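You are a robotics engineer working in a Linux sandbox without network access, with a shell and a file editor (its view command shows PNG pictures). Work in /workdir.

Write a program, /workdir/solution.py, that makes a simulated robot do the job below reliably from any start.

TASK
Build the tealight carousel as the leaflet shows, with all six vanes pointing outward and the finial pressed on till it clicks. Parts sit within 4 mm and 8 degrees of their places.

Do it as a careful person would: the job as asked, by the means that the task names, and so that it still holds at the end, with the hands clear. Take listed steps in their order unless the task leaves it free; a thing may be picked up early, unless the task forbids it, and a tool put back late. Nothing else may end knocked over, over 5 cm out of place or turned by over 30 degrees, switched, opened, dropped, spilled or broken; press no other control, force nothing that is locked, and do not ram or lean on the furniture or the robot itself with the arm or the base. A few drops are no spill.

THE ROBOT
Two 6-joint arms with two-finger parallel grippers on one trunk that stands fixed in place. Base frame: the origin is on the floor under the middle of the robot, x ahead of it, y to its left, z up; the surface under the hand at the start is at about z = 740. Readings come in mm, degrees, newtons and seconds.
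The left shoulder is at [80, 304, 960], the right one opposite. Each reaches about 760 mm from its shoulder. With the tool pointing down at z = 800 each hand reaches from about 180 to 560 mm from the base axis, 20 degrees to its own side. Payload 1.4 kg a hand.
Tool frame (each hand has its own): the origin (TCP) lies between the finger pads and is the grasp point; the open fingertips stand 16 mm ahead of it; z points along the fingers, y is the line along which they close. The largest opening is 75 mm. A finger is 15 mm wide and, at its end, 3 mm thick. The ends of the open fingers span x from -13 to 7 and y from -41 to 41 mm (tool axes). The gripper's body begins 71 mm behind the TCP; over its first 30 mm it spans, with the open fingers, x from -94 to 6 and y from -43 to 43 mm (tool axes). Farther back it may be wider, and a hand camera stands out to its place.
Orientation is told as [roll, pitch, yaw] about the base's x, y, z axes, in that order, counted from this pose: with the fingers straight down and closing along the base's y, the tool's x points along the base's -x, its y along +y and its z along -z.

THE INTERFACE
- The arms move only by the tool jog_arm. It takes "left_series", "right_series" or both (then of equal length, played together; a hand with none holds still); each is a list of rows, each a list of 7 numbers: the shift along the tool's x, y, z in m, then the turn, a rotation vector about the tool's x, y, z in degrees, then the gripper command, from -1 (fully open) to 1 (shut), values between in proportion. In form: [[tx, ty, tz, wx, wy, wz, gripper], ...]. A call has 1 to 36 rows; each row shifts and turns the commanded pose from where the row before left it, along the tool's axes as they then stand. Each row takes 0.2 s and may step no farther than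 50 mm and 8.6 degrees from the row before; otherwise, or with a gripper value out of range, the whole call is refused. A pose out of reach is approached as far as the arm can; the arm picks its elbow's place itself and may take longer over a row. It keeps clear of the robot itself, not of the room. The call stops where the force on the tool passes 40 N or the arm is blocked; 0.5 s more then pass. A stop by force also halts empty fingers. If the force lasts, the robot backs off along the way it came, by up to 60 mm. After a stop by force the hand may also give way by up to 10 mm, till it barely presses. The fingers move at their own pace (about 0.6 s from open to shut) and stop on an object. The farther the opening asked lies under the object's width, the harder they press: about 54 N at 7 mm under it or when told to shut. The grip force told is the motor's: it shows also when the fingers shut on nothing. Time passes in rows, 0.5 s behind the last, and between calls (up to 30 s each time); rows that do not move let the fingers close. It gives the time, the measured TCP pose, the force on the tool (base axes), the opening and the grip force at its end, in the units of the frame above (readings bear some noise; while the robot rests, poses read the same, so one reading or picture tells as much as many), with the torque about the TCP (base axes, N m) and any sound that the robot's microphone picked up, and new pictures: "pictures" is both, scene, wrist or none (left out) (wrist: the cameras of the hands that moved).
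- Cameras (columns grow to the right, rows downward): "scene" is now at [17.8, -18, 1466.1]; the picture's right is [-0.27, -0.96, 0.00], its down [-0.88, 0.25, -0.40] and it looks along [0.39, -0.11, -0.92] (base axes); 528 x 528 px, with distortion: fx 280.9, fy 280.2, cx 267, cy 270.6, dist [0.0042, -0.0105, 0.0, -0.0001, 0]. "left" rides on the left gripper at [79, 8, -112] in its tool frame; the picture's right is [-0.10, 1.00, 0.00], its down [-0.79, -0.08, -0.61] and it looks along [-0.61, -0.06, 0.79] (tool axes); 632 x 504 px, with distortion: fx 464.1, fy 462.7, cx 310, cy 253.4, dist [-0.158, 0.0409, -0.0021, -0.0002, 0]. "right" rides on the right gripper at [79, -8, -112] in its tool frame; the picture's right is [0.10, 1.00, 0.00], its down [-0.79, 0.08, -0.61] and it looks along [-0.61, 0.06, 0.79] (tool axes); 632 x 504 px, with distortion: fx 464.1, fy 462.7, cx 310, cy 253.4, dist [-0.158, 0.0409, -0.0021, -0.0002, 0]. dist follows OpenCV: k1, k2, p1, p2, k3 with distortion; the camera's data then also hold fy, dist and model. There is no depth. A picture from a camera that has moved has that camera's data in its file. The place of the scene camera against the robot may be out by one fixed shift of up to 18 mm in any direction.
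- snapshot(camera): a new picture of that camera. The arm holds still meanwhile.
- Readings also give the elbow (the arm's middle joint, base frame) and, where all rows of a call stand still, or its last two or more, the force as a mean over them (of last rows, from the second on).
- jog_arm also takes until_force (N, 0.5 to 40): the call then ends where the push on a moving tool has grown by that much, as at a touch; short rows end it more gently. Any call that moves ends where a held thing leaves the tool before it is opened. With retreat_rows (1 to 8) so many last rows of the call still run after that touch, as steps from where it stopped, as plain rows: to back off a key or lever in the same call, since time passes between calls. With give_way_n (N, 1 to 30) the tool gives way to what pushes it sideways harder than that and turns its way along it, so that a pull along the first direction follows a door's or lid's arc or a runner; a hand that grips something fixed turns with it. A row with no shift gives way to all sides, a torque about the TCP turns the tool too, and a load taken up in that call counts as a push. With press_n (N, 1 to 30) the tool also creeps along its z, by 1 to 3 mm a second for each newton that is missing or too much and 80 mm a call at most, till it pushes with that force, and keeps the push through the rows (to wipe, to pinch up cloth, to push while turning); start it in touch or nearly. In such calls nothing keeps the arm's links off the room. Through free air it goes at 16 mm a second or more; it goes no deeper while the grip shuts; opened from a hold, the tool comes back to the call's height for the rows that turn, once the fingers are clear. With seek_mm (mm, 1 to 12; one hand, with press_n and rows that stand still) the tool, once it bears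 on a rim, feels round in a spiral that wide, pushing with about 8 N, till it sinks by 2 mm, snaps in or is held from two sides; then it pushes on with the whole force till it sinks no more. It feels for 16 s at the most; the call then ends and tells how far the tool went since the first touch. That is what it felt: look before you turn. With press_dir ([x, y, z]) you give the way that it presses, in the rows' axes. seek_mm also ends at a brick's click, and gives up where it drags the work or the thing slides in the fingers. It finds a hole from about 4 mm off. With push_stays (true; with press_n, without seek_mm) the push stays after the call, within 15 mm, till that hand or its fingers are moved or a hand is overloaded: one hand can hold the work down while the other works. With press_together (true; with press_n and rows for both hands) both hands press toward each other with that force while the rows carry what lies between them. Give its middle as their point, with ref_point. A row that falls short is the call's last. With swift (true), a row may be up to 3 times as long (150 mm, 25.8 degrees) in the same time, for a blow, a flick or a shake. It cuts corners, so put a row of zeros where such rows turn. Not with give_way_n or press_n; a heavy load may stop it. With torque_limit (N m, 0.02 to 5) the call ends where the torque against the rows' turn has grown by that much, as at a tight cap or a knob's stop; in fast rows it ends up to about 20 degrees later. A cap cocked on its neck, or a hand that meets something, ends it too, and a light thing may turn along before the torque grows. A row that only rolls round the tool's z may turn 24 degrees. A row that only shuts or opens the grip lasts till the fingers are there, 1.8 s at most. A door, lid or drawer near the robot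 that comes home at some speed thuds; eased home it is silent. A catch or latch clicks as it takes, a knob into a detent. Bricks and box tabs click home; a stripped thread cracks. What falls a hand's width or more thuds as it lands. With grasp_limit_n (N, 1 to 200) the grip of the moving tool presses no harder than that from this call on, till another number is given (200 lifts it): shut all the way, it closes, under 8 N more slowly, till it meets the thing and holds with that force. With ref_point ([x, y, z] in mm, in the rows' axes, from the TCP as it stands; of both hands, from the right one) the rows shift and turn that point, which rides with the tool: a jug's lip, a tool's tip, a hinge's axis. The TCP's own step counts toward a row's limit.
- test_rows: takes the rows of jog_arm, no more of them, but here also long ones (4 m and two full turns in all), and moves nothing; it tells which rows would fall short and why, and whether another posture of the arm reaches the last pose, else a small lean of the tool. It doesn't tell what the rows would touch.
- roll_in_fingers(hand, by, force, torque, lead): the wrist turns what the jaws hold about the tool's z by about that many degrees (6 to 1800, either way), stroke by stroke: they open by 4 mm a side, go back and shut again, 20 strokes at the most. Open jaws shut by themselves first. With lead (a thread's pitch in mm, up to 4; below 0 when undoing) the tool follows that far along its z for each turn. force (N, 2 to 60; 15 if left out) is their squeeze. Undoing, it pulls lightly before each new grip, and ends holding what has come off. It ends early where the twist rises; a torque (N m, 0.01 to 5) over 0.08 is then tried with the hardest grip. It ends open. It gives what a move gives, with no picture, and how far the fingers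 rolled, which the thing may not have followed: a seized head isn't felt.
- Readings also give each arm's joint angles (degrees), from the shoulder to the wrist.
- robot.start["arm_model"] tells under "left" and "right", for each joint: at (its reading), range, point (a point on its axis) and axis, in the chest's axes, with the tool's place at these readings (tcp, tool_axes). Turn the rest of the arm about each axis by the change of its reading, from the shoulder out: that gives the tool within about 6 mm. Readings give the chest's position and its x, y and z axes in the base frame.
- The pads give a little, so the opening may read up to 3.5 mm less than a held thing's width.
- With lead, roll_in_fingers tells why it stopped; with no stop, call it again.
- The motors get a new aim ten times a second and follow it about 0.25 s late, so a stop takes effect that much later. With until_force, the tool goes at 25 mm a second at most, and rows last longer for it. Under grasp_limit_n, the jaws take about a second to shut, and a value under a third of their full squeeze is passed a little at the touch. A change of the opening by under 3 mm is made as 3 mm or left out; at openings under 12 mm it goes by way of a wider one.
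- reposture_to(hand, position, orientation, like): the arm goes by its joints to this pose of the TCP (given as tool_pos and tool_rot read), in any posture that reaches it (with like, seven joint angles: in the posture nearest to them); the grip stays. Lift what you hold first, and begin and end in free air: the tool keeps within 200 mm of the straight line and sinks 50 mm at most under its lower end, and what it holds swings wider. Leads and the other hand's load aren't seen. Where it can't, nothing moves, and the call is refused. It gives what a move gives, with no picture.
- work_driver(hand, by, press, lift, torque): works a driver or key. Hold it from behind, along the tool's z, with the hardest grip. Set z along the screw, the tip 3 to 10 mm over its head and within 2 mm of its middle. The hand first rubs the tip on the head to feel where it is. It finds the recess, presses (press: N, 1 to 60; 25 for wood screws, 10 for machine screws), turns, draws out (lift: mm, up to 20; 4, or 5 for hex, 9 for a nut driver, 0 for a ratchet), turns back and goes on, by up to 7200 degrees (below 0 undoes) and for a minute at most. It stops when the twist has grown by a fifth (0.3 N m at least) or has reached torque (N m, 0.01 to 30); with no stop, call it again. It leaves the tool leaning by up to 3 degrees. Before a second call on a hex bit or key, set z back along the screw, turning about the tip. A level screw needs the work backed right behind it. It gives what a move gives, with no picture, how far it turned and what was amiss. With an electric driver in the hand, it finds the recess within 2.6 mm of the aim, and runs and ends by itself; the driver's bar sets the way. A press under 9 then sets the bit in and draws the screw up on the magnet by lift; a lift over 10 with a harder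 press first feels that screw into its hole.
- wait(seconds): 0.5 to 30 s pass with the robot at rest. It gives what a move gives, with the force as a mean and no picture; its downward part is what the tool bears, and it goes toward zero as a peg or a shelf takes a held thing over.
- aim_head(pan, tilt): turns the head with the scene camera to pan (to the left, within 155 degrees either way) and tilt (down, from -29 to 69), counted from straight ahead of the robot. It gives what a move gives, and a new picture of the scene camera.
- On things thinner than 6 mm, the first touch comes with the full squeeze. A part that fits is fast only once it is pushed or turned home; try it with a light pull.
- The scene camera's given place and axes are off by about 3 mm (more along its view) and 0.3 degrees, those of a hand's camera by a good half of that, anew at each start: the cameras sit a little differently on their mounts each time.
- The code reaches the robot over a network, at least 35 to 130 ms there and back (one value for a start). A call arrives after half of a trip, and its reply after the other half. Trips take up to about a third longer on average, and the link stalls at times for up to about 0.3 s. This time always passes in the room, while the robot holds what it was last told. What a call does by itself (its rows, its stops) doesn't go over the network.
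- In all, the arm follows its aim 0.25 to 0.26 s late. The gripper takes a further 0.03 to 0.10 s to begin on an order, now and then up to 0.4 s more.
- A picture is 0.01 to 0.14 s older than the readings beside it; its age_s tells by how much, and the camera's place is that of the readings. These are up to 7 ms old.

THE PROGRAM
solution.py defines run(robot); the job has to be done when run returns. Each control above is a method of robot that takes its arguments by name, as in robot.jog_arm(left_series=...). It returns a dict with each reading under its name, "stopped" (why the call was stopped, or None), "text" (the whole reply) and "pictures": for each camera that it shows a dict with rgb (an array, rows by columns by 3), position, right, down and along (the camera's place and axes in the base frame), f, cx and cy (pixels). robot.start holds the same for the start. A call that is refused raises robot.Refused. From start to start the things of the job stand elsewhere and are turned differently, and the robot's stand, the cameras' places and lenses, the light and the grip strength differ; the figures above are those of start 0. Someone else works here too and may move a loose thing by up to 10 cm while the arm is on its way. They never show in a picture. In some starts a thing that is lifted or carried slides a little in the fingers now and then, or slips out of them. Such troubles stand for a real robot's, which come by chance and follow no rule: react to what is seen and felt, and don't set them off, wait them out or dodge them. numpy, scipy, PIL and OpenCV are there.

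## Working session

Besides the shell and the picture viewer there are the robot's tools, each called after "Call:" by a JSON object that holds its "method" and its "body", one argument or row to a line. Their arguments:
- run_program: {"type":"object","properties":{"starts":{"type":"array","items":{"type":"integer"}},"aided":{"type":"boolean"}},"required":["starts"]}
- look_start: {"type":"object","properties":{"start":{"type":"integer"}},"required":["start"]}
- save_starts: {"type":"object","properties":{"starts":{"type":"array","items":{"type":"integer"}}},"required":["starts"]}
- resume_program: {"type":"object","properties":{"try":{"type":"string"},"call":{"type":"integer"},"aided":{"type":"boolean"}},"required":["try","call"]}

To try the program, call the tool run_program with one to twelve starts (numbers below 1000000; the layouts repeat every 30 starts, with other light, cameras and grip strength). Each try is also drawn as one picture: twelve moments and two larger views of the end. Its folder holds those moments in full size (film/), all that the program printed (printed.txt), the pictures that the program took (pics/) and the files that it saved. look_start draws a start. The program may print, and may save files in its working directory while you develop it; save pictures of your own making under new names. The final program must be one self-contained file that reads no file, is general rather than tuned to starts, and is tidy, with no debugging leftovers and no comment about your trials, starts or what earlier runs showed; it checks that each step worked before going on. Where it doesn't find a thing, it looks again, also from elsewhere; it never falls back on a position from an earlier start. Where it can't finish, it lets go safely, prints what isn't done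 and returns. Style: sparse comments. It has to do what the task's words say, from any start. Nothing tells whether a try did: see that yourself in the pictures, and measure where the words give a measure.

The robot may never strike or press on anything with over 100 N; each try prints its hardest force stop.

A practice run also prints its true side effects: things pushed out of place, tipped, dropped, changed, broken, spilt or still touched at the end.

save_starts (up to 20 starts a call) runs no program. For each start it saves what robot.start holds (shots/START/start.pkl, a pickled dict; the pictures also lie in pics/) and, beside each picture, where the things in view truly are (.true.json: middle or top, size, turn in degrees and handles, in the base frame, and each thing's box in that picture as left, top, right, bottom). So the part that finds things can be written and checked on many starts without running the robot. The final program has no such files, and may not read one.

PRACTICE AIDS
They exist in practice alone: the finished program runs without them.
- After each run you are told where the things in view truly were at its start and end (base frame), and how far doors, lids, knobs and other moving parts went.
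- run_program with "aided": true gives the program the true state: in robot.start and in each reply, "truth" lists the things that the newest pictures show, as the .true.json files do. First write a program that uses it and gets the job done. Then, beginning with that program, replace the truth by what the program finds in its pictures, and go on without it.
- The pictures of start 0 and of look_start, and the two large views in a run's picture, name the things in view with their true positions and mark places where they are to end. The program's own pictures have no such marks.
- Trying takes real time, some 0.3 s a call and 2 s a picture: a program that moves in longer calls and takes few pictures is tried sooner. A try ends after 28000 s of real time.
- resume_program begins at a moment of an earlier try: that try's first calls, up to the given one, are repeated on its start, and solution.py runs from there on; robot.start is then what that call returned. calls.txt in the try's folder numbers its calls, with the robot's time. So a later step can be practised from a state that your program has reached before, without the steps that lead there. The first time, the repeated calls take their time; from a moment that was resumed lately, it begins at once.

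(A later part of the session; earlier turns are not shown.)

```bash
cd /workdir && cat src/bench.py
```

```text
DEPTH_DOUBT = 1.5  # mm by which a hand's own camera misjudges how far away its load is


class Part:
    """A part on the bench, in a hand or in its seat: its pose is kept against whatever carries it."""

    def __init__(self, kind, T, fallen=False):
        self.kind, self.shape = kind, kind.shape
        self.holder = kind.holder.shape if kind.holder and not fallen else None
        self.attach(None, T, fallen)

    def attach(self, parent, local, fallen=False):
        self.parent, self.home, self.fallen = parent, local[:3, 3], fallen
        self.local = self.rest = local

    @property
    def pose(self):
        return self.local if self.parent is None else self.parent.pose @ self.local

    @property
    def seated(self):
        return isinstance(self.parent, Part)

    @property
    def held(self):
        return isinstance(self.parent, Arm)

    @property
    def loose(self):
        return self.parent is None and self.kind.slack is not None

    @property
    def depth(self):
        return 1 + self.parent.depth if self.seated else 0

    @property
    def wobbly(self):
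        """Whether the part stands in the frame, which leans as a whole at the least touch."""
        return self.seated and self.kind is not TEALIGHT

    @property
    def askew(self):
        """Whether a seated part sits high or aslant."""
        return self.local[2, 3] - self.home[2] > 2.3 or tilt(self.local) > 6.5

    @property
    def leeway(self):
        """How far the part may have got from its place once it was touched, in mm and degrees; in a hand, z is plumb."""
        if self.held:
            return 0.5, 0.6, 4, 1.8, 6, 3.5
        if self.fallen:
            return 8, 8, 8, 7, 7, 10
        return self.kind.slack if self.seated else (7, 7, 0.6, 1.5, 1.5, 10)

    @property
    def play(self):
        """How far it may be from its place otherwise."""
        if self.held:
            return 0.2, 0.15, 0.5, 0.4, 0.9, 0.4
        if self.seated:
            return np.maximum(0.2 * np.array(self.kind.slack), 0.25)
        return (1.5,) * 6 if self.fallen else (1.5, 1.5, 0.4, self.kind.sway, self.kind.sway, 1.5)

    def guesses(self):
        """Other poses, against its carrier, that the part may have taken."""
        if self.held:
            slid = [shift(*-drop * self.parent.pose[2, :3]) @ self.local for drop in (7, 14, 21)]
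            return slid + [pose(ry(angle)) @ self.local for angle in (-12, 12, -24, 24)]
        if self.seated and self.kind in (TURNTABLE, HUB):
            return [self.local @ spin(way * angle) for angle in range(20, 181 if self.kind is HUB else 61, 20) for way in (1, -1)]
        return [self.local @ shift(z=height) for height in (5, 10)] if self.seated else []

    def moved(self, local, aside):
        """Takes a measured pose, and expects it next time as far as the part is free to move; a hand's own camera,
        without a view from aside, can't tell how far away its load is."""
        free = self.held | (np.array(self.leeway) >= 2)
        if aside or not self.held or np.abs(twist(inv(self.rest) @ local) * [1, 1, 1, 60, 60, 60]).max() > 2:
            self.rest = nudged(self.rest, free * twist(inv(self.rest) @ local))
        self.local = local


class Bench:
    """What is known of the parts and the hands, kept up to date from the hand cameras."""

    def __init__(self, arms):
        self.arms = arms
        self.parts, self.sightings = [], []
        self.height, self.lost_at, self.dropped = 745.0, None, set()
        self.axes, self.extent = np.eye(4), np.array([(0, -900, 0), (900, 900, 0)])

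    def all(self, kind):
        return [part for part in self.parts if part.kind is kind]

    @property
    def base(self):
        return self.all(BASE)[0]

    @property
    def facing(self):
        """The heading of the base's side that points away from the robot."""
        return wrap(heading(self.base.pose), 180)

    def frame_parts(self):
        return [part for part in self.parts if part.seated and part.kind in FRAME]

    def missing(self):
        return [kind for kind in KINDS if len(self.all(kind)) < kind.count]

    def part_from_holder(self, part):
        """Makes a part's holder a thing of its own, which stays where it is."""
        if part.holder:
            part.holder = None
            self.parts.append(Part(part.kind.holder, shift(*part.pose[:3, 3]) @ spin(heading(part.pose))))

    def lose(self, part):
        self.lost_at = part.pose[:3, 3]
        self.parts.remove(part)
        if part.fallen or not part.loose:
            self.dropped.add(part.kind)
        if part.held:
            part.parent.held = None

    def solids(self, but=()):
        return [(part.pose, shape) for part in self.parts for shape in (part.shape, part.holder) if shape and part not in but]

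    def hidden(self, arm, hand, points):
        """Which points are out of sight from one arm's camera with the hand at this pose."""
        other, eye = arm.partner, apply(hand, arm.mount[:3, 3])
        bodies = self.solids() + [(hand, hand_shape(WIDE_OPEN, arm.side)), (other.pose, hand_shape(other.opening, other.side))]
        return np.any([shape.hides(apply(inv(T), eye), apply(inv(T), points)) for T, shape in bodies], axis=0)

    def headroom(self, points):
        """The gap to the bench and the robot's trunk; beside the parts counts as cluttered, behind them as walled."""
        x, y, _ = np.moveaxis(apply(inv(self.axes), points), -1, 0)
        low, high = self.extent
        aside = np.maximum(low[1] - y, y - high[1])
        above = points[..., 2] - self.height
        return np.min([above, np.maximum(70 - aside, above - 120), high[0] + 65 - x, trunk_gap(points) - 6], axis=0)

    def measure_area(self):
        self.axes = spin(self.facing)
        points = np.vstack([apply(inv(self.axes) @ part.pose, part.kind.sparse) for part in self.parts])
        self.extent = points.min(0), points.max(0)

    def regauge(self, arm):
        """Notes where a hand has found itself, then shifts and turns the map to suit all such readings."""
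        self.sightings.append((arm.read, arm.pose))
        read, seen = np.array(self.sightings).transpose(1, 0, 2, 3)
        a, b = ((T[:, :3, 3] - T[:, :3, 3].mean(0)) @ [1, 1j, 0] for T in (read, seen))
        turns = np.radians([heading(r @ inv(s)) for r, s in self.sightings])
        R = rz(np.angle(np.sum(a * b.conj() + 130 ** 2 * np.exp(1j * turns)), deg=True))
        G = pose(R, read[:, :3, 3].mean(0) - R @ seen[:, :3, 3].mean(0))
        self.sightings = [(r, G @ s) for r, s in self.sightings]
        self.height += G[2, 3]
        for part in self.parts:
            part.local, part.rest = G @ part.local, G @ part.rest
        for other in self.arms:
            if other.seen_at is not None:
                other.settle(G @ other.pose)

    def model(self, pictures, spreads, astray=()):
        fit = Fit()
        for arm in self.arms:
            fit.add(arm, arm.pose, spread=(7, 7, 7, 2.5, 2.5, 2.5) if arm in astray else arm.doubt() if arm in pictures else None)
            fit.block(arm, hand_shape(arm.opening, arm.side), 1.0 if arm in pictures else 6.0)
        for arm, picture in pictures.items():
            fit.view(picture, arm, arm.mount)
        for part in sorted(self.parts, key=lambda part: part.depth):
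            spread = spreads.get(part, part.play)
            fit.add(part, part.pose, part.shape, spread, part.parent, part.rest)
            if part.held:
                fit.ties.pop()
                x, _, z = -part.parent.pose[2, :3]
                pinch = pose(ry(math.degrees(math.atan2(x, z))), (0, 0, 8))
                sight = unit(apply(inv(pinch), part.parent.mount[:3, 3]))
                fit.tie(part.parent, part, inv(part.rest) @ pinch, spread, pinch, DEPTH_DOUBT * (len(pictures) > 1) * sight)
            if part.holder:
                fit.block(part, part.holder, -0.1)
        for beam in (part for part in self.all(BEAM) if part.seated):
            for rod in (part for part in self.all(POST) + self.all(TURNTABLE) if part.seated):
                hole = inv(beam.pose) @ rod.pose @ shift(z=BEAM_HEIGHT)
                hole[:3, 3] = 0, POST_SPAN * round(hole[1, 3] / POST_SPAN), 0
                fit.tie(rod, beam, hole, (0.5, 0.5, 1, 90, 90, 90), shift(z=BEAM_HEIGHT))
        return fit

    def look(self, arms, unsure=(), focus=(), pictures=None):
        """Locates hands and parts in fresh pictures; the unsure parts may have moved, those in focus must be found."""
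        pictures = pictures or {arm: arm.picture() for arm in arms}
        wanted = [part for part in self.parts if part.held or part in focus or part in unsure]
        fits = [self.locate(pictures, unsure)]
        amiss = [part for part in wanted if self.missed(fits[0], part, 0.72)]
        astray = self.astray(fits[0])
        if amiss or astray:
            unsure = [*unsure, *amiss, *self.frame_parts()]
            fits.append(self.locate(pictures, unsure, astray))
            if len(pictures) > 1:
                fits.append(self.locate(pictures, unsure, astray, late=[arm for arm in pictures if arm.held]))
            fits.append(self.relocate(max(fits, key=Fit.merit), pictures, unsure))
        merits = [fit.merit() for fit in fits]
        merits[0] += 5 + 0.02 * abs(merits[0])
        fit = fits[np.argmax(merits)]
        for arm in self.arms:
            if arm.held and (self.missed(fit, arm.held, 0.6 if len(pictures) > 1 else 0.72) or arm in self.astray(fit, 0.5)):
                fit = self.guess(fit, pictures, arm.held, unsure)
        self.absorb(fit)
        capped = self.all(POST) if any(beam.seated for beam in self.all(BEAM)) else []
        for part in sorted(wanted, key=lambda part: -part.depth):
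            if not part.held and part not in capped and self.missed(fit, part, 0.6):
                fit = self.absorb(self.guess(fit, pictures, part))
        return fit

    def relocate(self, fit, pictures, unsure):
        """Starts afresh from where a fit has left the hands that are still astray, as long as that helps."""
        errors = {arm: (arm.offsets, arm.error) for arm in pictures}
        while self.astray(fit, 0.75):
            for arm in pictures:
                arm.settle(fit.poses[arm])
            other = self.locate(pictures, unsure, self.astray(fit, 0.75))
            if other.merit() < fit.merit() + 10:
                break
            fit = other
        for arm, error in errors.items():
            arm.offsets, arm.error = error
        return fit

    def guess(self, fit, pictures, part, unsure=()):
        """Tries other poses for a part that a fit has missed, and returns the best fit."""
        best = part.local
        for local in part.guesses():
            self.repose(part, local)
            other = self.locate(pictures, [part, *unsure])
            gain, noise = other.merit() - fit.merit(), 8 + 0.03 * abs(fit.merit())
            clearer = other.merit(part) > fit.merit(part) + 6 + 0.05 * fit.match(part)[1]
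            if other.match(part)[0] > 0.45 and gain > (-noise if clearer else noise):
                fit, best = other, local
        self.repose(part, best)
        return fit

    def repose(self, part, local):
        """Changes a part's pose; only the hub takes its riders along."""
        change = inv(part.local) @ local
        part.local, part.rest = local, part.rest @ change
        for rider in self.parts:
            if rider.parent is part and part.kind is TURNTABLE:
                rider.local, rider.rest = inv(change) @ rider.local, inv(change) @ rider.rest

    def locate(self, pictures, unsure, astray=(), late=()):
        """Fits the hands to the steady parts, then the other parts; the late hands are placed by their load first."""
        fit = self.model(pictures, {part: part.leeway for part in unsure}, astray)
        frame = self.frame_parts()
        groups = [[part for part in self.parts if part.wobbly]] if any(part in frame for part in unsure) else []
        groups += [[part] for part in self.parts if part.held or (part in unsure and part not in frame)]
        standing = [part for part in self.parts if not part.held]
        known = [part for part in standing if not any(part in group for group in groups)]
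        fit.muted = [(view, part) for view in fit.views if view[1] in late for part in standing]
        for view in fit.views:
            if view[1].doubt()[3] > 0.25 or view[1] in astray:
                fit.search(known, [view])
        for group in groups:
            fit.solve((3, 2.5), known).search(group)
            known = known + group
        if fit.muted:
            fit.solve()
            fit.muted = []
            fit.search(standing, [view for view in fit.views if view[1] in late])
        return fit.solve()

    def absorb(self, fit):
        sighted = [arm for arm in self.arms if self.sighted(fit, arm)]
        for arm in self.arms:
            if arm in sighted or (arm.partner in sighted and arm.held and self.found(fit, arm.held)):
                arm.settle(fit.poses[arm])
                arm.seen_at = arm.q
        found = [part for part in self.parts if self.found(fit, part) and (sighted or part.held)]
        for part in self.parts:
            if part in found or (part in self.frame_parts() and any(other.wobbly for other in found)):
                local = fit.poses[part] if part.parent is None else inv(fit.poses[part.parent]) @ fit.poses[part]
                aside = [hits for (k, name), (hits, _) in fit.scores.items() if name is part and fit.views[k][1] is not part.parent]
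                part.moved(local, sum(aside) > 10)
        return fit

    @staticmethod
    def sighting(fit, arm):
        """The share of the standing parts' edges that an arm's camera has found, and their number."""
        scores = [score for (k, part), score in fit.scores.items() if fit.views[k][1] is arm and not part.held]
        hits, count = np.sum([(0, 0)] + scores, axis=0)
        return hits / max(count, 1), count

    def astray(self, fit, least=0.65):
        """The arms whose pictures disagree with the map."""
        return [arm for _, arm, _ in fit.views if self.sighting(fit, arm)[0] < least and self.sighting(fit, arm)[1] > 30]

    def sighted(self, fit, arm):
        share, count = self.sighting(fit, arm)
        return share > 0.55 and share * count > 35

    @staticmethod
    def found(fit, part):
        share, count = fit.match(part)
        return share > 0.55 and count > 12 and fit.firmness(part) > 0.22

    @staticmethod
    def missed(fit, part, least=0.4):
        share, count = fit.match(part)
        return count > 20 and (share < least or fit.firmness(part) < 0.4 * least)

    def discover(self, arm, picture, kinds=KINDS, near=None):
        """Adds the missing parts that a picture shows, anywhere or near a place."""
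        for kind in kinds:
            if kind not in self.missing() or MISTAKEN_FOR.get(kind) in self.missing() or (kind is not BASE and not self.parts):
                continue
            fallen = kind in self.dropped
            parts = [Part(kind, T, fallen) for rest in (kind.rests if fallen else kind.rests[:1])
                     for T in self.propose(arm, picture, kind.paint, kind.count, *rest) if self.vacant(kind, T)]
            if fallen:
                parts.sort(key=lambda part: -self.trial(arm, picture, part).merit(part))
            for part in parts:
                if kind in self.missing() and self.vacant(kind, part.pose):
                    if near is None or math.dist(near, part.pose[:3, 3]) < 140:
                        self.confirm(arm, picture, part)

    def refind(self, fit):
        """Looks in the same pictures for the loose parts that a fit has missed."""
        for picture, arm, _ in fit.views:
            for part in [part for part in self.parts if part.loose and self.missed(fit, part, 0.3) and self.sighted(fit, arm)]:
                self.part_from_holder(part)
                self.parts.remove(part)
                self.discover(arm, picture, [part.kind], part.pose[:3, 3])
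                if part.kind in self.missing():
                    self.parts.append(part)

    def refind_base(self, arm, picture):
        """Looks for the base as for a new part, and shifts it there with all that stands on it; tells if it could."""
        base, known = self.base, self.parts
        self.parts = [part for part in known if part is not base and not part.seated]
        self.look([arm], pictures={arm: picture})
        self.discover(arm, picture, [BASE])
        found, self.parts = self.all(BASE), known
        if found:
            turn = wrap(heading(found[0].pose) - heading(base.pose), 180)
            base.attach(None, shift(*(found[0].pose - base.pose)[:2, 3]) @ base.pose @ spin(turn))
        return bool(found)

    def vacant(self, kind, T, overlap=0.15):
        pts = apply(T, kind.skin[::1 + len(kind.skin) // 150])
        others = [part for part in self.parts if part.kind is not kind.holder and not part.held]
        return self.headroom(pts.mean(0) + [0, 0, 30]) > 0 and all(np.mean(part.shape.distances(apply(inv(part.pose), pts)).min(0) < 3) <= overlap for part in others)

    def open_pixels(self, arm, picture):
        """Where the picture shows neither a hand nor a known part."""
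        back = inv(arm.pose @ arm.mount)
        bodies = self.solids() + [(other.pose, hand_shape(other.opening, other.side)) for other in self.arms]
        covered = np.max([picture.silhouette(back @ T, shape) for T, shape in bodies], axis=0)
        covered[int(0.83 * picture.height):] = 1
        return cv2.dilate(covered, np.ones((5, 5), np.uint8)) == 0

    def propose(self, arm, picture, paint, count, rest, period, probes):
        """Poses on the bench at which a part's paints would explain the picture, best first."""
        camera, shares, clear = arm.pose @ arm.mount, picture.paint_shares(), self.open_pixels(arm, picture)
        random = np.random.default_rng(0)
        probes = {own: [pts + [0, 0, self.height] for pts in pair] for own, pair in probes.items()}

        def score(places):
            turn = np.exp(1j * places[:, 2:])
            total, seen = 0, 0
            for own, pair in probes.items():
                for pts, sign in zip(pair, (1, -1)):
                    flat = (pts[:, 0] + 1j * pts[:, 1]) * turn + places[:, :1] + 1j * places[:, 1:2]
                    uv, ok = picture.project(apply(inv(camera), np.stack([flat.real, flat.imag, pts[:, 2] + 0 * flat.real], -1)))
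                    u, v = np.int32(uv.round() * ok[..., None]).transpose(2, 0, 1)
                    ok &= clear[v, u]
                    total = total + sign * ((shares[own][v, u] * ok).sum(1) + (sign < 0) * 2) / (ok.sum(1) + 3)
                    seen = seen + ok.mean(1)
            return total / len(probes) * np.clip(seen / len(probes) / 1.4, 0, 1)

        by_mat = cv2.blur(shares[MAT], (61, 61)) > 0.15
        v, u = np.nonzero((shares[paint] > 0.6) & clear & by_mat)
        if len(u) < 25:
            return []
        pick = random.integers(len(u), size=3000)
        rays = picture.rays(np.c_[u[pick], v[pick]]) @ camera[:3, :3].T
        anchors = probes[paint][0][random.integers(len(probes[paint][0]), size=len(pick))]
        hits = camera[:3, 3] + rays * ((anchors[:, 2] - camera[2, 3]) / np.minimum(rays[:, 2], -0.05))[:, None]
        turns = random.uniform(0, math.radians(period), len(pick))
        flat = hits[:, 0] + 1j * hits[:, 1] - (anchors[:, 0] + 1j * anchors[:, 1]) * np.exp(1j * turns)
        places = np.c_[flat.real, flat.imag, turns]
        size = np.linalg.norm(probes[paint][0][:, :2], axis=1).max()
        for step in (8, 5, 3, 2, 1, 0):
            scores = score(places)
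            order, best = np.argsort(-scores), []
            while len(order) and len(best) < (count + 4) * (4 if step > 4 else 1):
                best.append(order[0])
                apart = places[order] - places[order[0]]
                apart[:, 2] = 0.8 * size * wrap(apart[:, 2], math.radians(period or 1))
                order = order[np.linalg.norm(apart, axis=1) > (12 if step > 4 else 25)]
            leaders, scores = places[best], scores[best]
            jitter = random.normal(size=(1200, 3)) * step * np.array([1, 1, (period > 0) * 1.5 / size])
            places = np.vstack([leaders, leaders[random.integers(len(leaders), size=1200)] + jitter])
        return [pose(rz(math.degrees(turn)), (x, y, self.height)) @ rest for (x, y, turn), s in zip(leaders, scores) if s > 0.3]

    def trial(self, arm, picture, part):
        """Fits a proposed part to a picture, along with the known ones."""
        if len(self.all(part.kind.holder)) + sum(other.holder is part.holder for other in self.parts) >= part.kind.count:
            part.holder = None
        spread = part.leeway if part.fallen else (8, 8, 0.5 if self.parts else 8, part.kind.sway, part.kind.sway, 7)
        self.parts.append(part)
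        fit = self.model({arm: picture}, {part: spread})
        self.parts.pop()
        fit.tie(part, arm, inv(arm.pose) @ part.pose, (9, 9, 9, 9, 9, 9))
        fit.solve((2.5, 2), self.parts).search([part])
        fit.ties.pop()
        return fit.solve((5, 4, 3, 2.5, 2, 1.5))

    def confirm(self, arm, picture, part):
        """Keeps a proposed part if its edges and paints are there."""
        fit = self.trial(arm, picture, part)
        share, count = fit.match(part)
        back = inv(fit.camera(fit.views[0])) @ fit.poses[part]
        paint = part.kind.paint
        pixels = (picture.silhouette(back, part.shape, paint) > 0)
        shown = pixels & self.open_pixels(arm, picture)
        painted = picture.paint_shares()[paint][shown].sum() / max(shown.sum(), 1)
        good = self.found(fit, part) and fit.firmness(part) > 0.4 and min(painted, shown.sum() / (pixels.sum() + 1)) > 0.55
        self.note(part, share, count, fit.firmness(part), painted, shown.sum() / max(pixels.sum(), 1), good)
        if good:
            if not self.parts:
                self.height = part.rest[2, 3] = fit.poses[part][2, 3]
            self.parts.append(part)
            self.absorb(fit)
            if part.fallen:
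                self.ground(part, arm.eye)

    def ground(self, part, eye):
        """Brings a part that seems sunk in the bench nearer along the line of sight."""
        sight = eye - part.pose[:3, 3]
        sunk = max(self.height - apply(part.pose, part.kind.skin)[:, 2].min(), 0)
        part.local = part.rest = shift(*sight * sunk / sight[2]) @ part.local

    def note(self, *args):
        pass
```

```bash
cd /workdir && cat src/paths.py && sed -n 1,380p src/job.py
```

```text
TRAVEL_GAPS = np.array([30, 18, 14])  # to the parts, the room and the other arm


class Room:
    """The free space of one arm among the parts, the bench and the other arm."""

    def __init__(self, bench, arm, ignore=(), alone=False, ahead=()):
        """Ahead are postures that the other arm is about to take."""
        self.arm, self.bench = arm, bench
        solids = bench.solids(but=(arm.held, *ignore)) + [(part.pose, part.holder) for part in ignore if part.holder]
        skins = [apply(T, shape.skin) for T, shape in solids]
        self.tree = cKDTree(np.vstack(skins + [np.zeros(3)]), leafsize=32, balanced_tree=False)
        centres, radii = arm.partner.balls(np.array([arm.partner.q, *ahead]))
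        self.others = None if alone else (centres.reshape(-1, 3), np.tile(radii, len(centres)))

    def gaps(self, q, opening=None, load=None):
        """For each posture, the least gaps to the parts, to the room and to the other arm."""
        centres, radii = self.arm.balls(q, opening, load)
        other = np.full(len(centres), np.inf) if self.others is None else self.apart(centres, radii)
        shoulder, centres, radii = centres[:, :1], centres[:, 5:], radii[5:]
        parts = self.tree.query(centres, distance_upper_bound=85)[0] - radii
        room = np.minimum(self.bench.headroom(centres), np.linalg.norm(centres - shoulder, axis=2) - 62) - radii
        return np.c_[parts.min(1), np.minimum(room.min(1), self.arm.camera_gap(q)), other]

    def clearance(self, q, opening=None, load=None):
        return self.gaps(q, opening, load).min(1)

    def apart(self, centres, radii):
        """The gap to the other arm, beyond the berth that the robot itself insists on."""
        gaps = (cdist(centres.reshape(-1, 3), self.others[0]) - 1.15 * self.others[1]).min(1)
        return (gaps.reshape(len(centres), -1) - 1.15 * radii).min(1) - self.arm.berth - self.arm.partner.berth

    def route(self, goal):
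        """A path of postures to the goal that keeps clear of everything, or None."""
        arm, load = self.arm, self.arm.load()
        ends = np.array([arm.q, goal])
        spare = self.gaps(ends, load=load)
        if spare[1].min() < 0:
            return None

        def free(q):
            away = cdist(q * LEVER, ends * LEVER)
            needed = (spare - 2 + away[..., None] * [0.22, 0.1, 0.1] / spread).min(1)
            return (self.gaps(q, load=load) >= np.minimum(needed, TRAVEL_GAPS)).all(1)

        def between(a, b):
            q = np.linspace(a, b, int(np.linalg.norm((b - a) * LEVER) / 14) + 3)
            return free(q[1::4]).all() and free(q).all()

        random = np.random.default_rng(0)
        for spread in (1, 2, 3):
            if between(*ends):
                return [goal]
            nodes = arm.chain.fk(ends[0] + np.clip(random.uniform(-0.4, 1.4, (500, 1)), 0, 1) * (ends[1] - ends[0]))
            nodes[:, :3, 3] += (random.normal(0, 35, (500, 3)) + [0, 0, 50]) * spread * random.uniform(0.2, 1.3, (500, 1))
            nodes[:, :3, :3] = Rotation.from_rotvec(random.normal(0, 0.08 * spread, (500, 3))).as_matrix() @ nodes[:, :3, :3]
            ways_out = [shift(z=up) @ T @ shift(z=-back) for T in arm.chain.fk(ends) for up in (0, 50, 110) for back in (20, 60)]
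            nodes = arm.chain.ik(np.concatenate([ways_out, nodes]))
            nodes = nodes[arm.chain.margin(nodes) > 3]
            nodes = np.vstack([ends, nodes[free(nodes)][:70]])
            costs = cdist(nodes * LEVER, nodes * LEVER) + 60
            costs[0, 1] = costs[1, 0] = 0
            known = set()
            for _ in range(250):
                before = dijkstra(costs, indices=1, return_predecessors=True)[1]
                if before[0] < 0:
                    break
                path = [0]
                while path[-1] != 1:
                    path.append(before[path[-1]])
                for a, b in zip(path, path[1:]):
                    if (a, b) not in known and not between(nodes[a], nodes[b]):
                        costs[a, b] = costs[b, a] = 0
                        break
                    known.add((a, b))
                else:
                    return nodes[path[1:]]
        return None

    def viewpoint(self, points, beside=None, distances=(220, 270, 340, 420), best_dip=28):
        """A posture from which the camera sees the points and the base, if need be from another side than the eye beside."""
        arm, focus = self.arm, points.mean(0)
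        poses, costs = [], []
        for bearing, dip in itertools.product(range(-180, 180, 10), (12, 20, 28, 36, 46, 58)):
            sight = rz(bearing) @ ry(dip) @ [1, 0, 0]
            apart = 1 if beside is None else np.linalg.norm(np.cross(sight, unit(focus - beside)))
            for distance, above in itertools.product(distances, (-5, 4, 14)):
                hand = pointing(bearing, 52 - dip + above)
                hand[:3, 3] = focus - distance * sight - apply(hand, arm.mount[:3, 3])
                poses.append(hand)
                costs.append(distance / 10 + 70 * (1 - apart) + abs(dip - best_dip) * best_dip / 112)
        poses = np.array(poses)
        q, cameras = arm.joints_for(poses), poses @ arm.mount
        costs = np.array(costs) - 0.4 * np.minimum(arm.chain.margin(q), 15) + 0.05 * np.abs(q[:, 5])
        for wanted, weight in (points, 80), (apply(self.bench.base.pose, BASE.sparse[::20]), 20):
            x, y, z = np.moveaxis((wanted - cameras[:, None, :3, 3]) @ cameras[:, :3, :3], -1, 0)
            costs += weight * np.mean((np.abs(x) > 0.66 * z) | (np.abs(y + 0.1 * z) > 0.44 * z), axis=1)
        order = [k for k in np.argsort(costs) if arm.chain.margin(q[k]) > 4][:240]
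        best, least = None, np.inf
        for k in np.array(order, int)[(self.gaps(q[order], WIDE_OPEN) > TRAVEL_GAPS + 5).all(1)] if order else []:
            if costs[k] < least:
                cost = costs[k] + 60 * np.mean(self.bench.hidden(arm, poses[k], points))
                if cost < least:
                    best, least = q[k], cost
        return best
HANDY = 25  # degrees left of the line from the right shoulder to the hub: there a vane is set in most easily


class Grip:
    """How a kind of part is held: which point of the fingers meets it at what height, and from which sides."""

    def __init__(self, depths, height, width, leans, best, force=200, lift=30, hover=(70, 0), spare=26,
                 turns=range(0, 360, 10), offsets=(0,), sways=(0,)):
        self.width, self.force, self.lift, self.hover, self.opening = width, force, lift, hover, min(width + spare, 60)
        self.poses, self.costs = [], []
        for turn, lean, offset, sway, depth in itertools.product(turns, leans, offsets, sways, np.ravel(depths)):
            if depth + 0.3 * abs(sway) < 18:  # else the higher finger would miss the part
                pinch = shift(0, offset, height(lean) if callable(height) else height) @ pose(ry(sway))
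                self.poses.append(pinch @ pointing(turn, lean) @ shift(0.3 * (10 - depth), 0, -depth))
                self.costs.append(0.4 * abs(lean - best) + 0.5 * abs(sway) + 2.2 * (depth - np.min(depths)))
        self.poses, self.costs = np.array(self.poses), np.array(self.costs)

    def before(self, grasp, share=1.0):
        return shift(z=share * self.hover[1]) @ grasp @ shift(z=-share * self.hover[0])


def below(top):
    """The lowest grip on a long part that leaves its top clear of the gripper's body."""
    return lambda lean: top + 8 - 64 / math.cos(math.radians(lean))


GRIPS = {
    TEALIGHT: Grip(12, 13.8, 38, range(0, 45, 5), 10, force=25),
    TURNTABLE: Grip(2, below(PIN_TOP), 8.8, range(10, 65, 5), 15, lift=40),
    POST: Grip(2, 126, 14, range(10, 50, 5), 15, lift=40),
    BEAM: Grip((4, 6, 8, 10), 6, 26, range(-20, 45, 10), 10, hover=(50, 15), spare=15, turns=(-90, 90),
               offsets=(-30, -20, 20, 30), sways=range(-25, 26, 5)),
    HUB: Grip(7, 30, 22, range(0, 45, 5), 15),
    VANE: Grip(10, 13, 13, range(0, 45, 5), 15, lift=40, hover=(15, 45), turns=(0,)),
    FINIAL: Grip(7, 15, 19, range(10, 50, 5), 15),
}
PICKUPS = {
    **GRIPS,
    TURNTABLE: Grip(2, 125, 8.8, range(60, 85, 5), 60, lift=40),
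    POST: Grip((11, 13), 126, 14, range(55, 85, 5), 60, lift=40),
    BEAM: Grip(range(4, 15, 2), 6, 26, range(-20, 45, 10), 10, hover=(50, 15), spare=11, turns=(-90, 90),
               offsets=(-70, -50, -25, 25, 50, 70), sways=range(-25, 26, 5)),
    FINIAL: Grip((9, 11), 15, 19, range(55, 85, 5), 60),
}


def grip_for(part):
    lying = part.fallen and (part.kind is BEAM or tilt(part.pose) > 15)
    return (PICKUPS if lying else GRIPS)[part.kind]


def astride(beam, offset, tip, sway, turn):
    """A hand pose that closes across a beam, with the fingertips so far beyond and above a point of its axis."""
    along = beam[:3, 1] * np.sign(beam[1, 1])
    across = pose(rz(math.degrees(math.atan2(-along[0], along[1]))), beam[:3, 3] + offset * along)
    return across @ pose(ry(-sway) @ rz(turn) @ DOWN, (tip[0], 0, tip[1])) @ shift(z=-16)


def groping(misses):
    """How far to aim beside a rim's middle after these misses: against their drift, and out along a spiral."""
    aside = np.zeros(3)
    for miss in misses:
        aside = np.clip(aside - 0.35 * np.clip(miss, -2, 2) * [1, 1, 0], -1.6, 1.6)
    return aside + rz(137 * len(misses)) @ [0.35 * math.sqrt(max(len(misses) - 1, 0)), 0, 0]


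class Seat:
    """Where a part belongs on another, the heights at which it has to pass a rim, and how it may be turned."""

    def __init__(self, kind, parent, local, gates, turns=range(0, 360, 10), guides=None, swing=None, tilts=(0,)):
        """Guides are the rods that make up the rim at each height; swing is the heading to leave the hub at."""
        self.kind, self.parent, self.local, self.gates = kind, parent, local, gates
        self.guides, self.swing = guides or {}, swing
        self.depth, self.middles = max(gates, default=0), {gate: np.array([0, 0, gate]) for gate in gates}
        self.turns = np.array([pose(ry(by) @ rz(turn)) for by in tilts for turn in turns])

    @property
    def pose(self):
        return self.local if self.parent is None else self.parent.pose @ self.local

    def offset(self, part):
        return (inv(self.pose) @ part.pose)[:3, 3]

    def middle(self, gate):
        """Where the rim at a height is just now."""
        tips = [apply(inv(self.pose) @ rod.pose, (0, 0, BEAM_HEIGHT + gate)) for rod in self.guides.get(gate, ())]
        return np.r_[np.mean(tips, axis=0)[:2] if tips else (0, 0), gate]

    def height(self, part, gate):
        """How high above its place a part is at a rim; of several rims, the highest counts."""
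        T = inv(self.pose) @ part.pose
        return T[2, 3] + abs(T[2, 1]) * max((abs(rod.home[1]) for rod in self.guides.get(gate, ())), default=0)

    def ahead(self, part):
        """The next rim that a part has to pass, or None."""
        return next((gate for gate in self.gates if self.height(part, gate) > gate - 1.6), None)

    def gauge(self, part):
        """Notes where the rims are that the part hangs clear of; those that it rests on, it drags along."""
        self.middles.update({gate: self.middle(gate) for gate in self.guides if self.offset(part)[2] > gate + 2})

    def rims(self):
        """Points that a camera should see while the part goes in."""
        centres = [(*self.offset(rod)[:2], gate) for gate, rods in self.guides.items() for rod in rods]
        centres = centres or [(0, 0, self.depth + self.kind.skin[:, 2].min())]
        return apply(self.pose, [rz(a) @ [14, 0, z] + at for at in centres for a in range(0, 360, 45) for z in (2, 12)])

    def swung(self, share=1.0):
        """The motion that turns the hub to its heading."""
        hub = self.parent.pose
        return hub @ spin(share * wrap(self.swing - heading(hub))) @ inv(hub)


class Job:
    def __init__(self, robot):
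        self.robot = robot
        self.arms = [Arm(robot, side) for side in ("left", "right")]
        self.arms[0].partner, self.arms[1].partner = self.arms[::-1]
        self.bench = Bench(self.arms)
        self.spots, self.shunned, self.unseen, self.doubted = [], [], [], None
        self.attempt, self.offers, self.random = 0, 0, np.random.default_rng(0)

    def note(self, *args):
        pass

    def travel(self, arm, goal):
        if np.abs(goal - arm.q).max() < 0.5:
            return
        path = Room(self.bench, arm).route(goal)
        if path is None:
            self.park(arm.partner)
            path = Room(self.bench, arm).route(goal)
        if path is None:
            raise Trouble(f"the {arm.side} arm finds no way")
        arm.follow(path)

    def visit(self, arm, goal):
        """Takes an empty hand to a posture from which it is to look."""
        self.travel(arm, goal)
        if arm.opening < WIDE_OPEN - 3:
            arm.fingers(WIDE_OPEN)

    def station(self, arm, inward, lean=10):
        """A posture high above the bench, swung so many degrees towards the other arm."""
        swing = inward if arm.side == "right" else -inward
        place = arm.chain.foot + rz(swing) @ [235, 0, 0]
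        return arm.chain.ik(pointing(swing, lean, (place[0], place[1], self.bench.height + 290)))

    def park(self, arm):
        goal = self.station(arm, -25)
        if np.abs(goal - arm.q).max() > 3:
            path = Room(self.bench, arm).route(goal)
            if path is None:
                raise Trouble(f"the {arm.side} arm finds no way back")
            arm.follow(path)

    def make_way(self, arm, poses):
        """Parks the other arm if it is near to these poses of the hand."""
        if Room(self.bench, arm).apart(*arm.balls(arm.joints_for(poses), WIDE_OPEN, arm.load())).min() < 35:
            self.park(arm.partner)

    def scan(self, arm, goal, doubtful=()):
        """Looks for missing parts from one posture, and returns the known ones that it saw; doubtful ones may be dropped."""
        bench = self.bench
        self.visit(arm, goal)
        fit = bench.look([arm], focus=doubtful)
        if bench.parts and not bench.sighted(fit, arm):
            return []
        seen = [part for part in bench.parts if bench.found(fit, part)]
        for part in doubtful:
            if bench.missed(fit, part) and part.loose:
                bench.lose(part)
        bench.discover(arm, fit.views[0][0])
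        return seen or bench.parts[:1]

    def stations(self):
        left, right = self.arms
        for lean, step in ((10, 0), (24, 12), (0, -12), (17, 6)):
            for arm, angles in ((right, (25, 0, -25, -48)), (left, (45, 20, -5))):
                for angle in angles:
                    yield arm, self.station(arm, angle + step, lean)

    def survey(self):
        """Looks over the bench with both hands until every part has been seen from two places."""
        bench, sure = self.bench, set()
        for number, (arm, goal) in enumerate(self.stations()):
            seen = self.scan(arm, goal, [part for part in bench.parts if part not in sure])
            if seen:
                sure.update(seen)
                bench.regauge(arm)
            self.note('survey', arm.side, goal[0], [k.name for k in self.bench.missing()], [p.kind.name for p in bench.parts if p not in sure])
            if not bench.missing() and (sure.issuperset(bench.parts) or number > 12):
                return bench.measure_area()
        raise Trouble("not found: " + ", ".join(kind.name for kind in bench.missing()))

    def glance(self, arm, goal):
        try:
            self.scan(arm, goal)
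        except Trouble:
            arm.resync(0)

    def search(self, near):
        """Looks for a lost part, first around the place where it was last known."""
        bench = self.bench
        ring = np.array([rz(a) @ [70, 0, 0] + [near[0], near[1], bench.height + 30] for a in range(0, 360, 45)])
        free = sorted((arm for arm in self.arms if not arm.held), key=lambda arm: np.linalg.norm(arm.pose[:3, 3] - near))
        eye = None
        for arm in free[:1] * 2 + free[::-1]:
            if not bench.missing():
                break
            self.park(arm.partner)
            goal = Room(bench, arm).viewpoint(ring, eye, (340, 420), 58)
            if goal is not None:
                self.glance(arm, goal)
                eye = arm.eye
        bench.dropped.update(bench.missing())
        for arm, goal in self.stations():
            if arm in free and bench.missing():
                self.glance(arm, goal)
        if bench.missing():
            raise Trouble("not found again: " + ", ".join(kind.name for kind in bench.missing()))

    def find_base(self):
        """Looks for the base from above, as someone may have shifted it."""
        bench = self.bench
        for arm, goal in self.stations():
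            if not arm.held:
                self.park(arm.partner)
                self.visit(arm, goal)
                fit = bench.look([arm], [bench.base])
                if bench.found(fit, bench.base) and fit.match(bench.base)[1] > 100:
                    return
                if bench.refind_base(arm, fit.views[0][0]):
                    return
        raise Trouble("not found again: base")

    def find_load(self, arm):
        """Looks again for a part that has moved in the fingers, and lays it down if it can't be made out there."""
        part = arm.held
        if self.bench.missed(self.bench.look([arm]), part):
            self.lay_down(arm)
            self.bench.lose(part)
            self.bench.dropped.add(part.kind)

    def review(self, parts):
        """Looks at the parts from other sides until each has been found, and returns those that haven't."""
        bench, eye = self.bench, None
        for arm in [arm for arm in self.arms if not arm.held] * 2:
            points = np.vstack([apply(part.pose, part.kind.sparse[::6]) for part in parts])
            goal = Room(bench, arm).viewpoint(points, arm.eye if eye is None else eye, (270, 340, 420))
            if goal is not None:
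                self.visit(arm, goal)
                fit, eye = bench.look([arm], parts), arm.eye
                parts = [part for part in parts if not bench.found(fit, part)]
            if not parts:
                break
        return parts

    def ease(self, arm, poses):
        """The cost of each series of hand poses for the arm's joints; infinite where one is out of reach."""
        q = arm.joints_for(poses)
        margin = np.minimum(arm.chain.margin(q), arm.camera_gap(q) + 2).reshape(poses.shape[:-2]).min(0)
        q = q.reshape(*poses.shape[:-2], 6)
        strain = np.maximum(20 - margin, 0) + 0.7 * np.maximum(58 - q[..., 2].min(0), 0)
        return np.where(margin > 4, strain + 0.12 * (np.abs(q[0, ..., 5]) + np.abs(q[0, ..., 4] - 90)), np.inf)

    def clear(self, room, poses, opening):
        q = room.arm.joints_for(poses[:3])
        return room.clearance(np.vstack([q, (q[0] + q[1:]) / 2]), opening).min()

    def placings(self, seat, grasps):
        """For each turn in the seat and each grasp: the hand's pose when seated, hovering, drawn back and swung round."""
        seated = (seat.pose @ seat.turns)[:, None] @ grasps
        poses = [seated, shift(z=seat.depth + 24) @ seated, seated @ shift(z=-40)]
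        return np.array(poses if seat.swing is None else poses + [seat.swung() @ T for T in poses[::2]])

    def choose_grasp(self, part, seat, at=None):
        """The cost, arm and grasp that suit both the part's place and its seat best, or None."""
        grip, options = grip_for(part) if at is None else GRIPS[part.kind], []
        grasps = (part.pose if at is None else at) @ grip.poses
        picks = np.array([grasps, shift(z=grip.lift) @ grasps, grip.before(grasps)])
        shunned = sum(20 * (np.linalg.norm((grasps - T)[:, :3] * [40, 40, 40, 1], axis=(1, 2)) < 18) for T in self.shunned)
        for arm in self.arms:
            costs = self.ease(arm, picks) + grip.costs + shunned + 3 * max(self.attempt - 1, 0) * self.random.random(len(grasps))
            usable = np.nonzero(np.isfinite(costs))[0]
            if len(usable):
                places = self.placings(seat, grip.poses[usable])
                totals = self.ease(arm, places) + costs[usable]
                room = Room(self.bench, arm, [part], alone=True)
                options += [(totals[t, k], room, usable[k], places[:, t, k]) for t, k in zip(*np.nonzero(np.isfinite(totals)))]
        best, gaps, tried = None, {}, 0
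        for cost, room, k, places in sorted(options, key=lambda option: option[0]):
            if tried > 250 or (best and best[0] < cost):
                break
            if (room, k) not in gaps:
                gaps[room, k] = self.clear(room, picks[:, k], grip.opening)
            if gaps[room, k] > 0:
                tried += 1
                gap = min(gaps[room, k], self.clear(room, places, grip.width + 12))
                if gap > 0 and (best is None or cost + 2 * max(6 - gap, 0) < best[0]):
                    best = cost + 2 * max(6 - gap, 0), room.arm, grip.poses[k]
        return best

    def choose_turn(self, arm, seat):
        """The cost, turn in the seat and hand poses that suit the held part best, or None."""
        places = self.placings(seat, inv(arm.held.local)[None])[:, :, 0]
        costs, room = np.minimum(self.ease(arm, places), 100), Room(self.bench, arm, alone=True)
        margins = arm.chain.margin(arm.joints_for(places).reshape(len(places), -1, 6)).min(0)
        options = []
        for k in np.nonzero(margins > -2)[0]:
            gap = self.clear(room, places[:, k], arm.opening + 12)
            if gap > -6:
                options.append((costs[k] + 3 * max(8 - gap, 0) + 5 * max(4 - margins[k], 0), seat.turns[k], places[:, k]))
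        return min(options, key=lambda option: option[0], default=None)

    def halts(self, seat):
        """Free places on the bench where a part for the seat can be set down and gripped anew."""
        kind, bench, turns = seat.kind, self.bench, [heading(turn) for turn in seat.turns]
        if kind.holder:
            taken = [part.pose[:2, 3] for part in bench.all(kind) if part.loose]
            free = [holder for holder in bench.all(kind.holder) if all(math.dist(holder.pose[:2, 3], at) > 10 for at in taken)]
            gates, tilts = {VANE: ([15.6], [0]), BEAM: ([], range(-16, 17, 8))}.get(kind, ([14], [0]))
            return [Seat(kind, holder, np.eye(4), gates, turns, tilts=tilts) for holder in free]
        level = [spot for spot in self.spots if abs(spot[2, 3] - bench.height - kind.standing[2, 3]) < 4]
        return [Seat(kind, None, spot, [], turns) for spot in level if bench.vacant(kind, spot, 0)]

    def detour(self, part, seat):
        """Sets a part down where it can be gripped in a way that suits the seat; tells if there is such a place."""
        options = []
        for halt in self.halts(seat):
            first = self.choose_turn(part.parent, halt) if part.held else self.choose_grasp(part, halt)
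            second = first and self.choose_grasp(part, seat, halt.pose)
            if second:
                options.append((first[0] + second[0], first, halt))
        if options:
            _, first, halt = min(options, key=lambda option: option[0])
            self.place(part.parent if part.held else self.lift(self.grab(part, *first[1:])), halt)
        return bool(options)

    def fetch(self, seat):
        """Has a part ready in a hand for the seat, and returns that arm."""
        for arm in self.arms:
            if arm.held and not ((self.offers > 2 or not self.choose_turn(arm, seat)) and self.detour(arm.held, seat)):
                return arm
        for _ in range(2):
            loose = [part for part in self.bench.all(seat.kind) if part.loose]
            choices = [(*choice, part) for part in loose for choice in [self.choose_grasp(part, seat)] if choice]
            if choices:
                _, arm, grasp, part = min(choices, key=lambda choice: choice[0])
                return self.lift(self.grab(part, arm, grasp))
            if not any(self.detour(part, seat) for part in loose):
                break
        if seat.kind is BEAM and loose and self.bench.all(BEAM.holder):
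            (self.rake if tilt(loose[0].pose) < 20 else self.tip_over)(loose[0])
        raise Trouble(f"the {seat.kind.name} can't be reached")

    def rake(self, beam):
        """Draws one end of a fallen beam nearer with the shut fingers."""
        options = []
        for offset, sway, turn, stroke in itertools.product((-80, -60, 60, 80), range(0, 50, 5), (-90, 90), (22, 32, 42)):
            start, end = (astride(beam.pose, offset, (x + 0.17 * sway, 5), sway, turn) for x in (20, 20 - stroke))
            options.append((0.4 * sway - stroke, [start, shift(z=45) @ start, shift(z=2) @ end, shift(z=45) @ end]))
        arm, (_, _, end, away) = self.reach_for(beam, options, 0)
        arm.line(end, pace=4, free=False)
        arm.line(away, pace=8)
        self.bench.lose(beam)

    def tip_over(self, beam):
        """Pinches a beam that has fallen on edge, and sets it on its risers so far aslant that it tips flat."""
        options, risers = [], self.bench.all(BEAM.holder)[0].pose
        for offset, sway, turn, depth in itertools.product((-70, -25, 0, 25, 70), range(10, 50, 5), (-90, 90), (0, 3, 6)):
            start = astride(beam.pose @ shift(z=6), offset, (0, 0), sway, turn) @ shift(z=depth)
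            end = astride(risers, offset, (0, 17), 38, turn) @ shift(z=depth)
            poses = [start, shift(z=20) @ start @ shift(z=-25), shift(z=45) @ start, shift(z=35) @ end, end]
            options.append((0.2 * abs(offset) + 0.3 * abs(sway - 25) - 3 * depth, poses))
        arm, (_, _, up, over, end) = self.reach_for(beam, options, 38)
        arm.fingers(0)
        for goal in (up, over, end):
            arm.line(goal, pace=6)
        arm.fingers(38)
```

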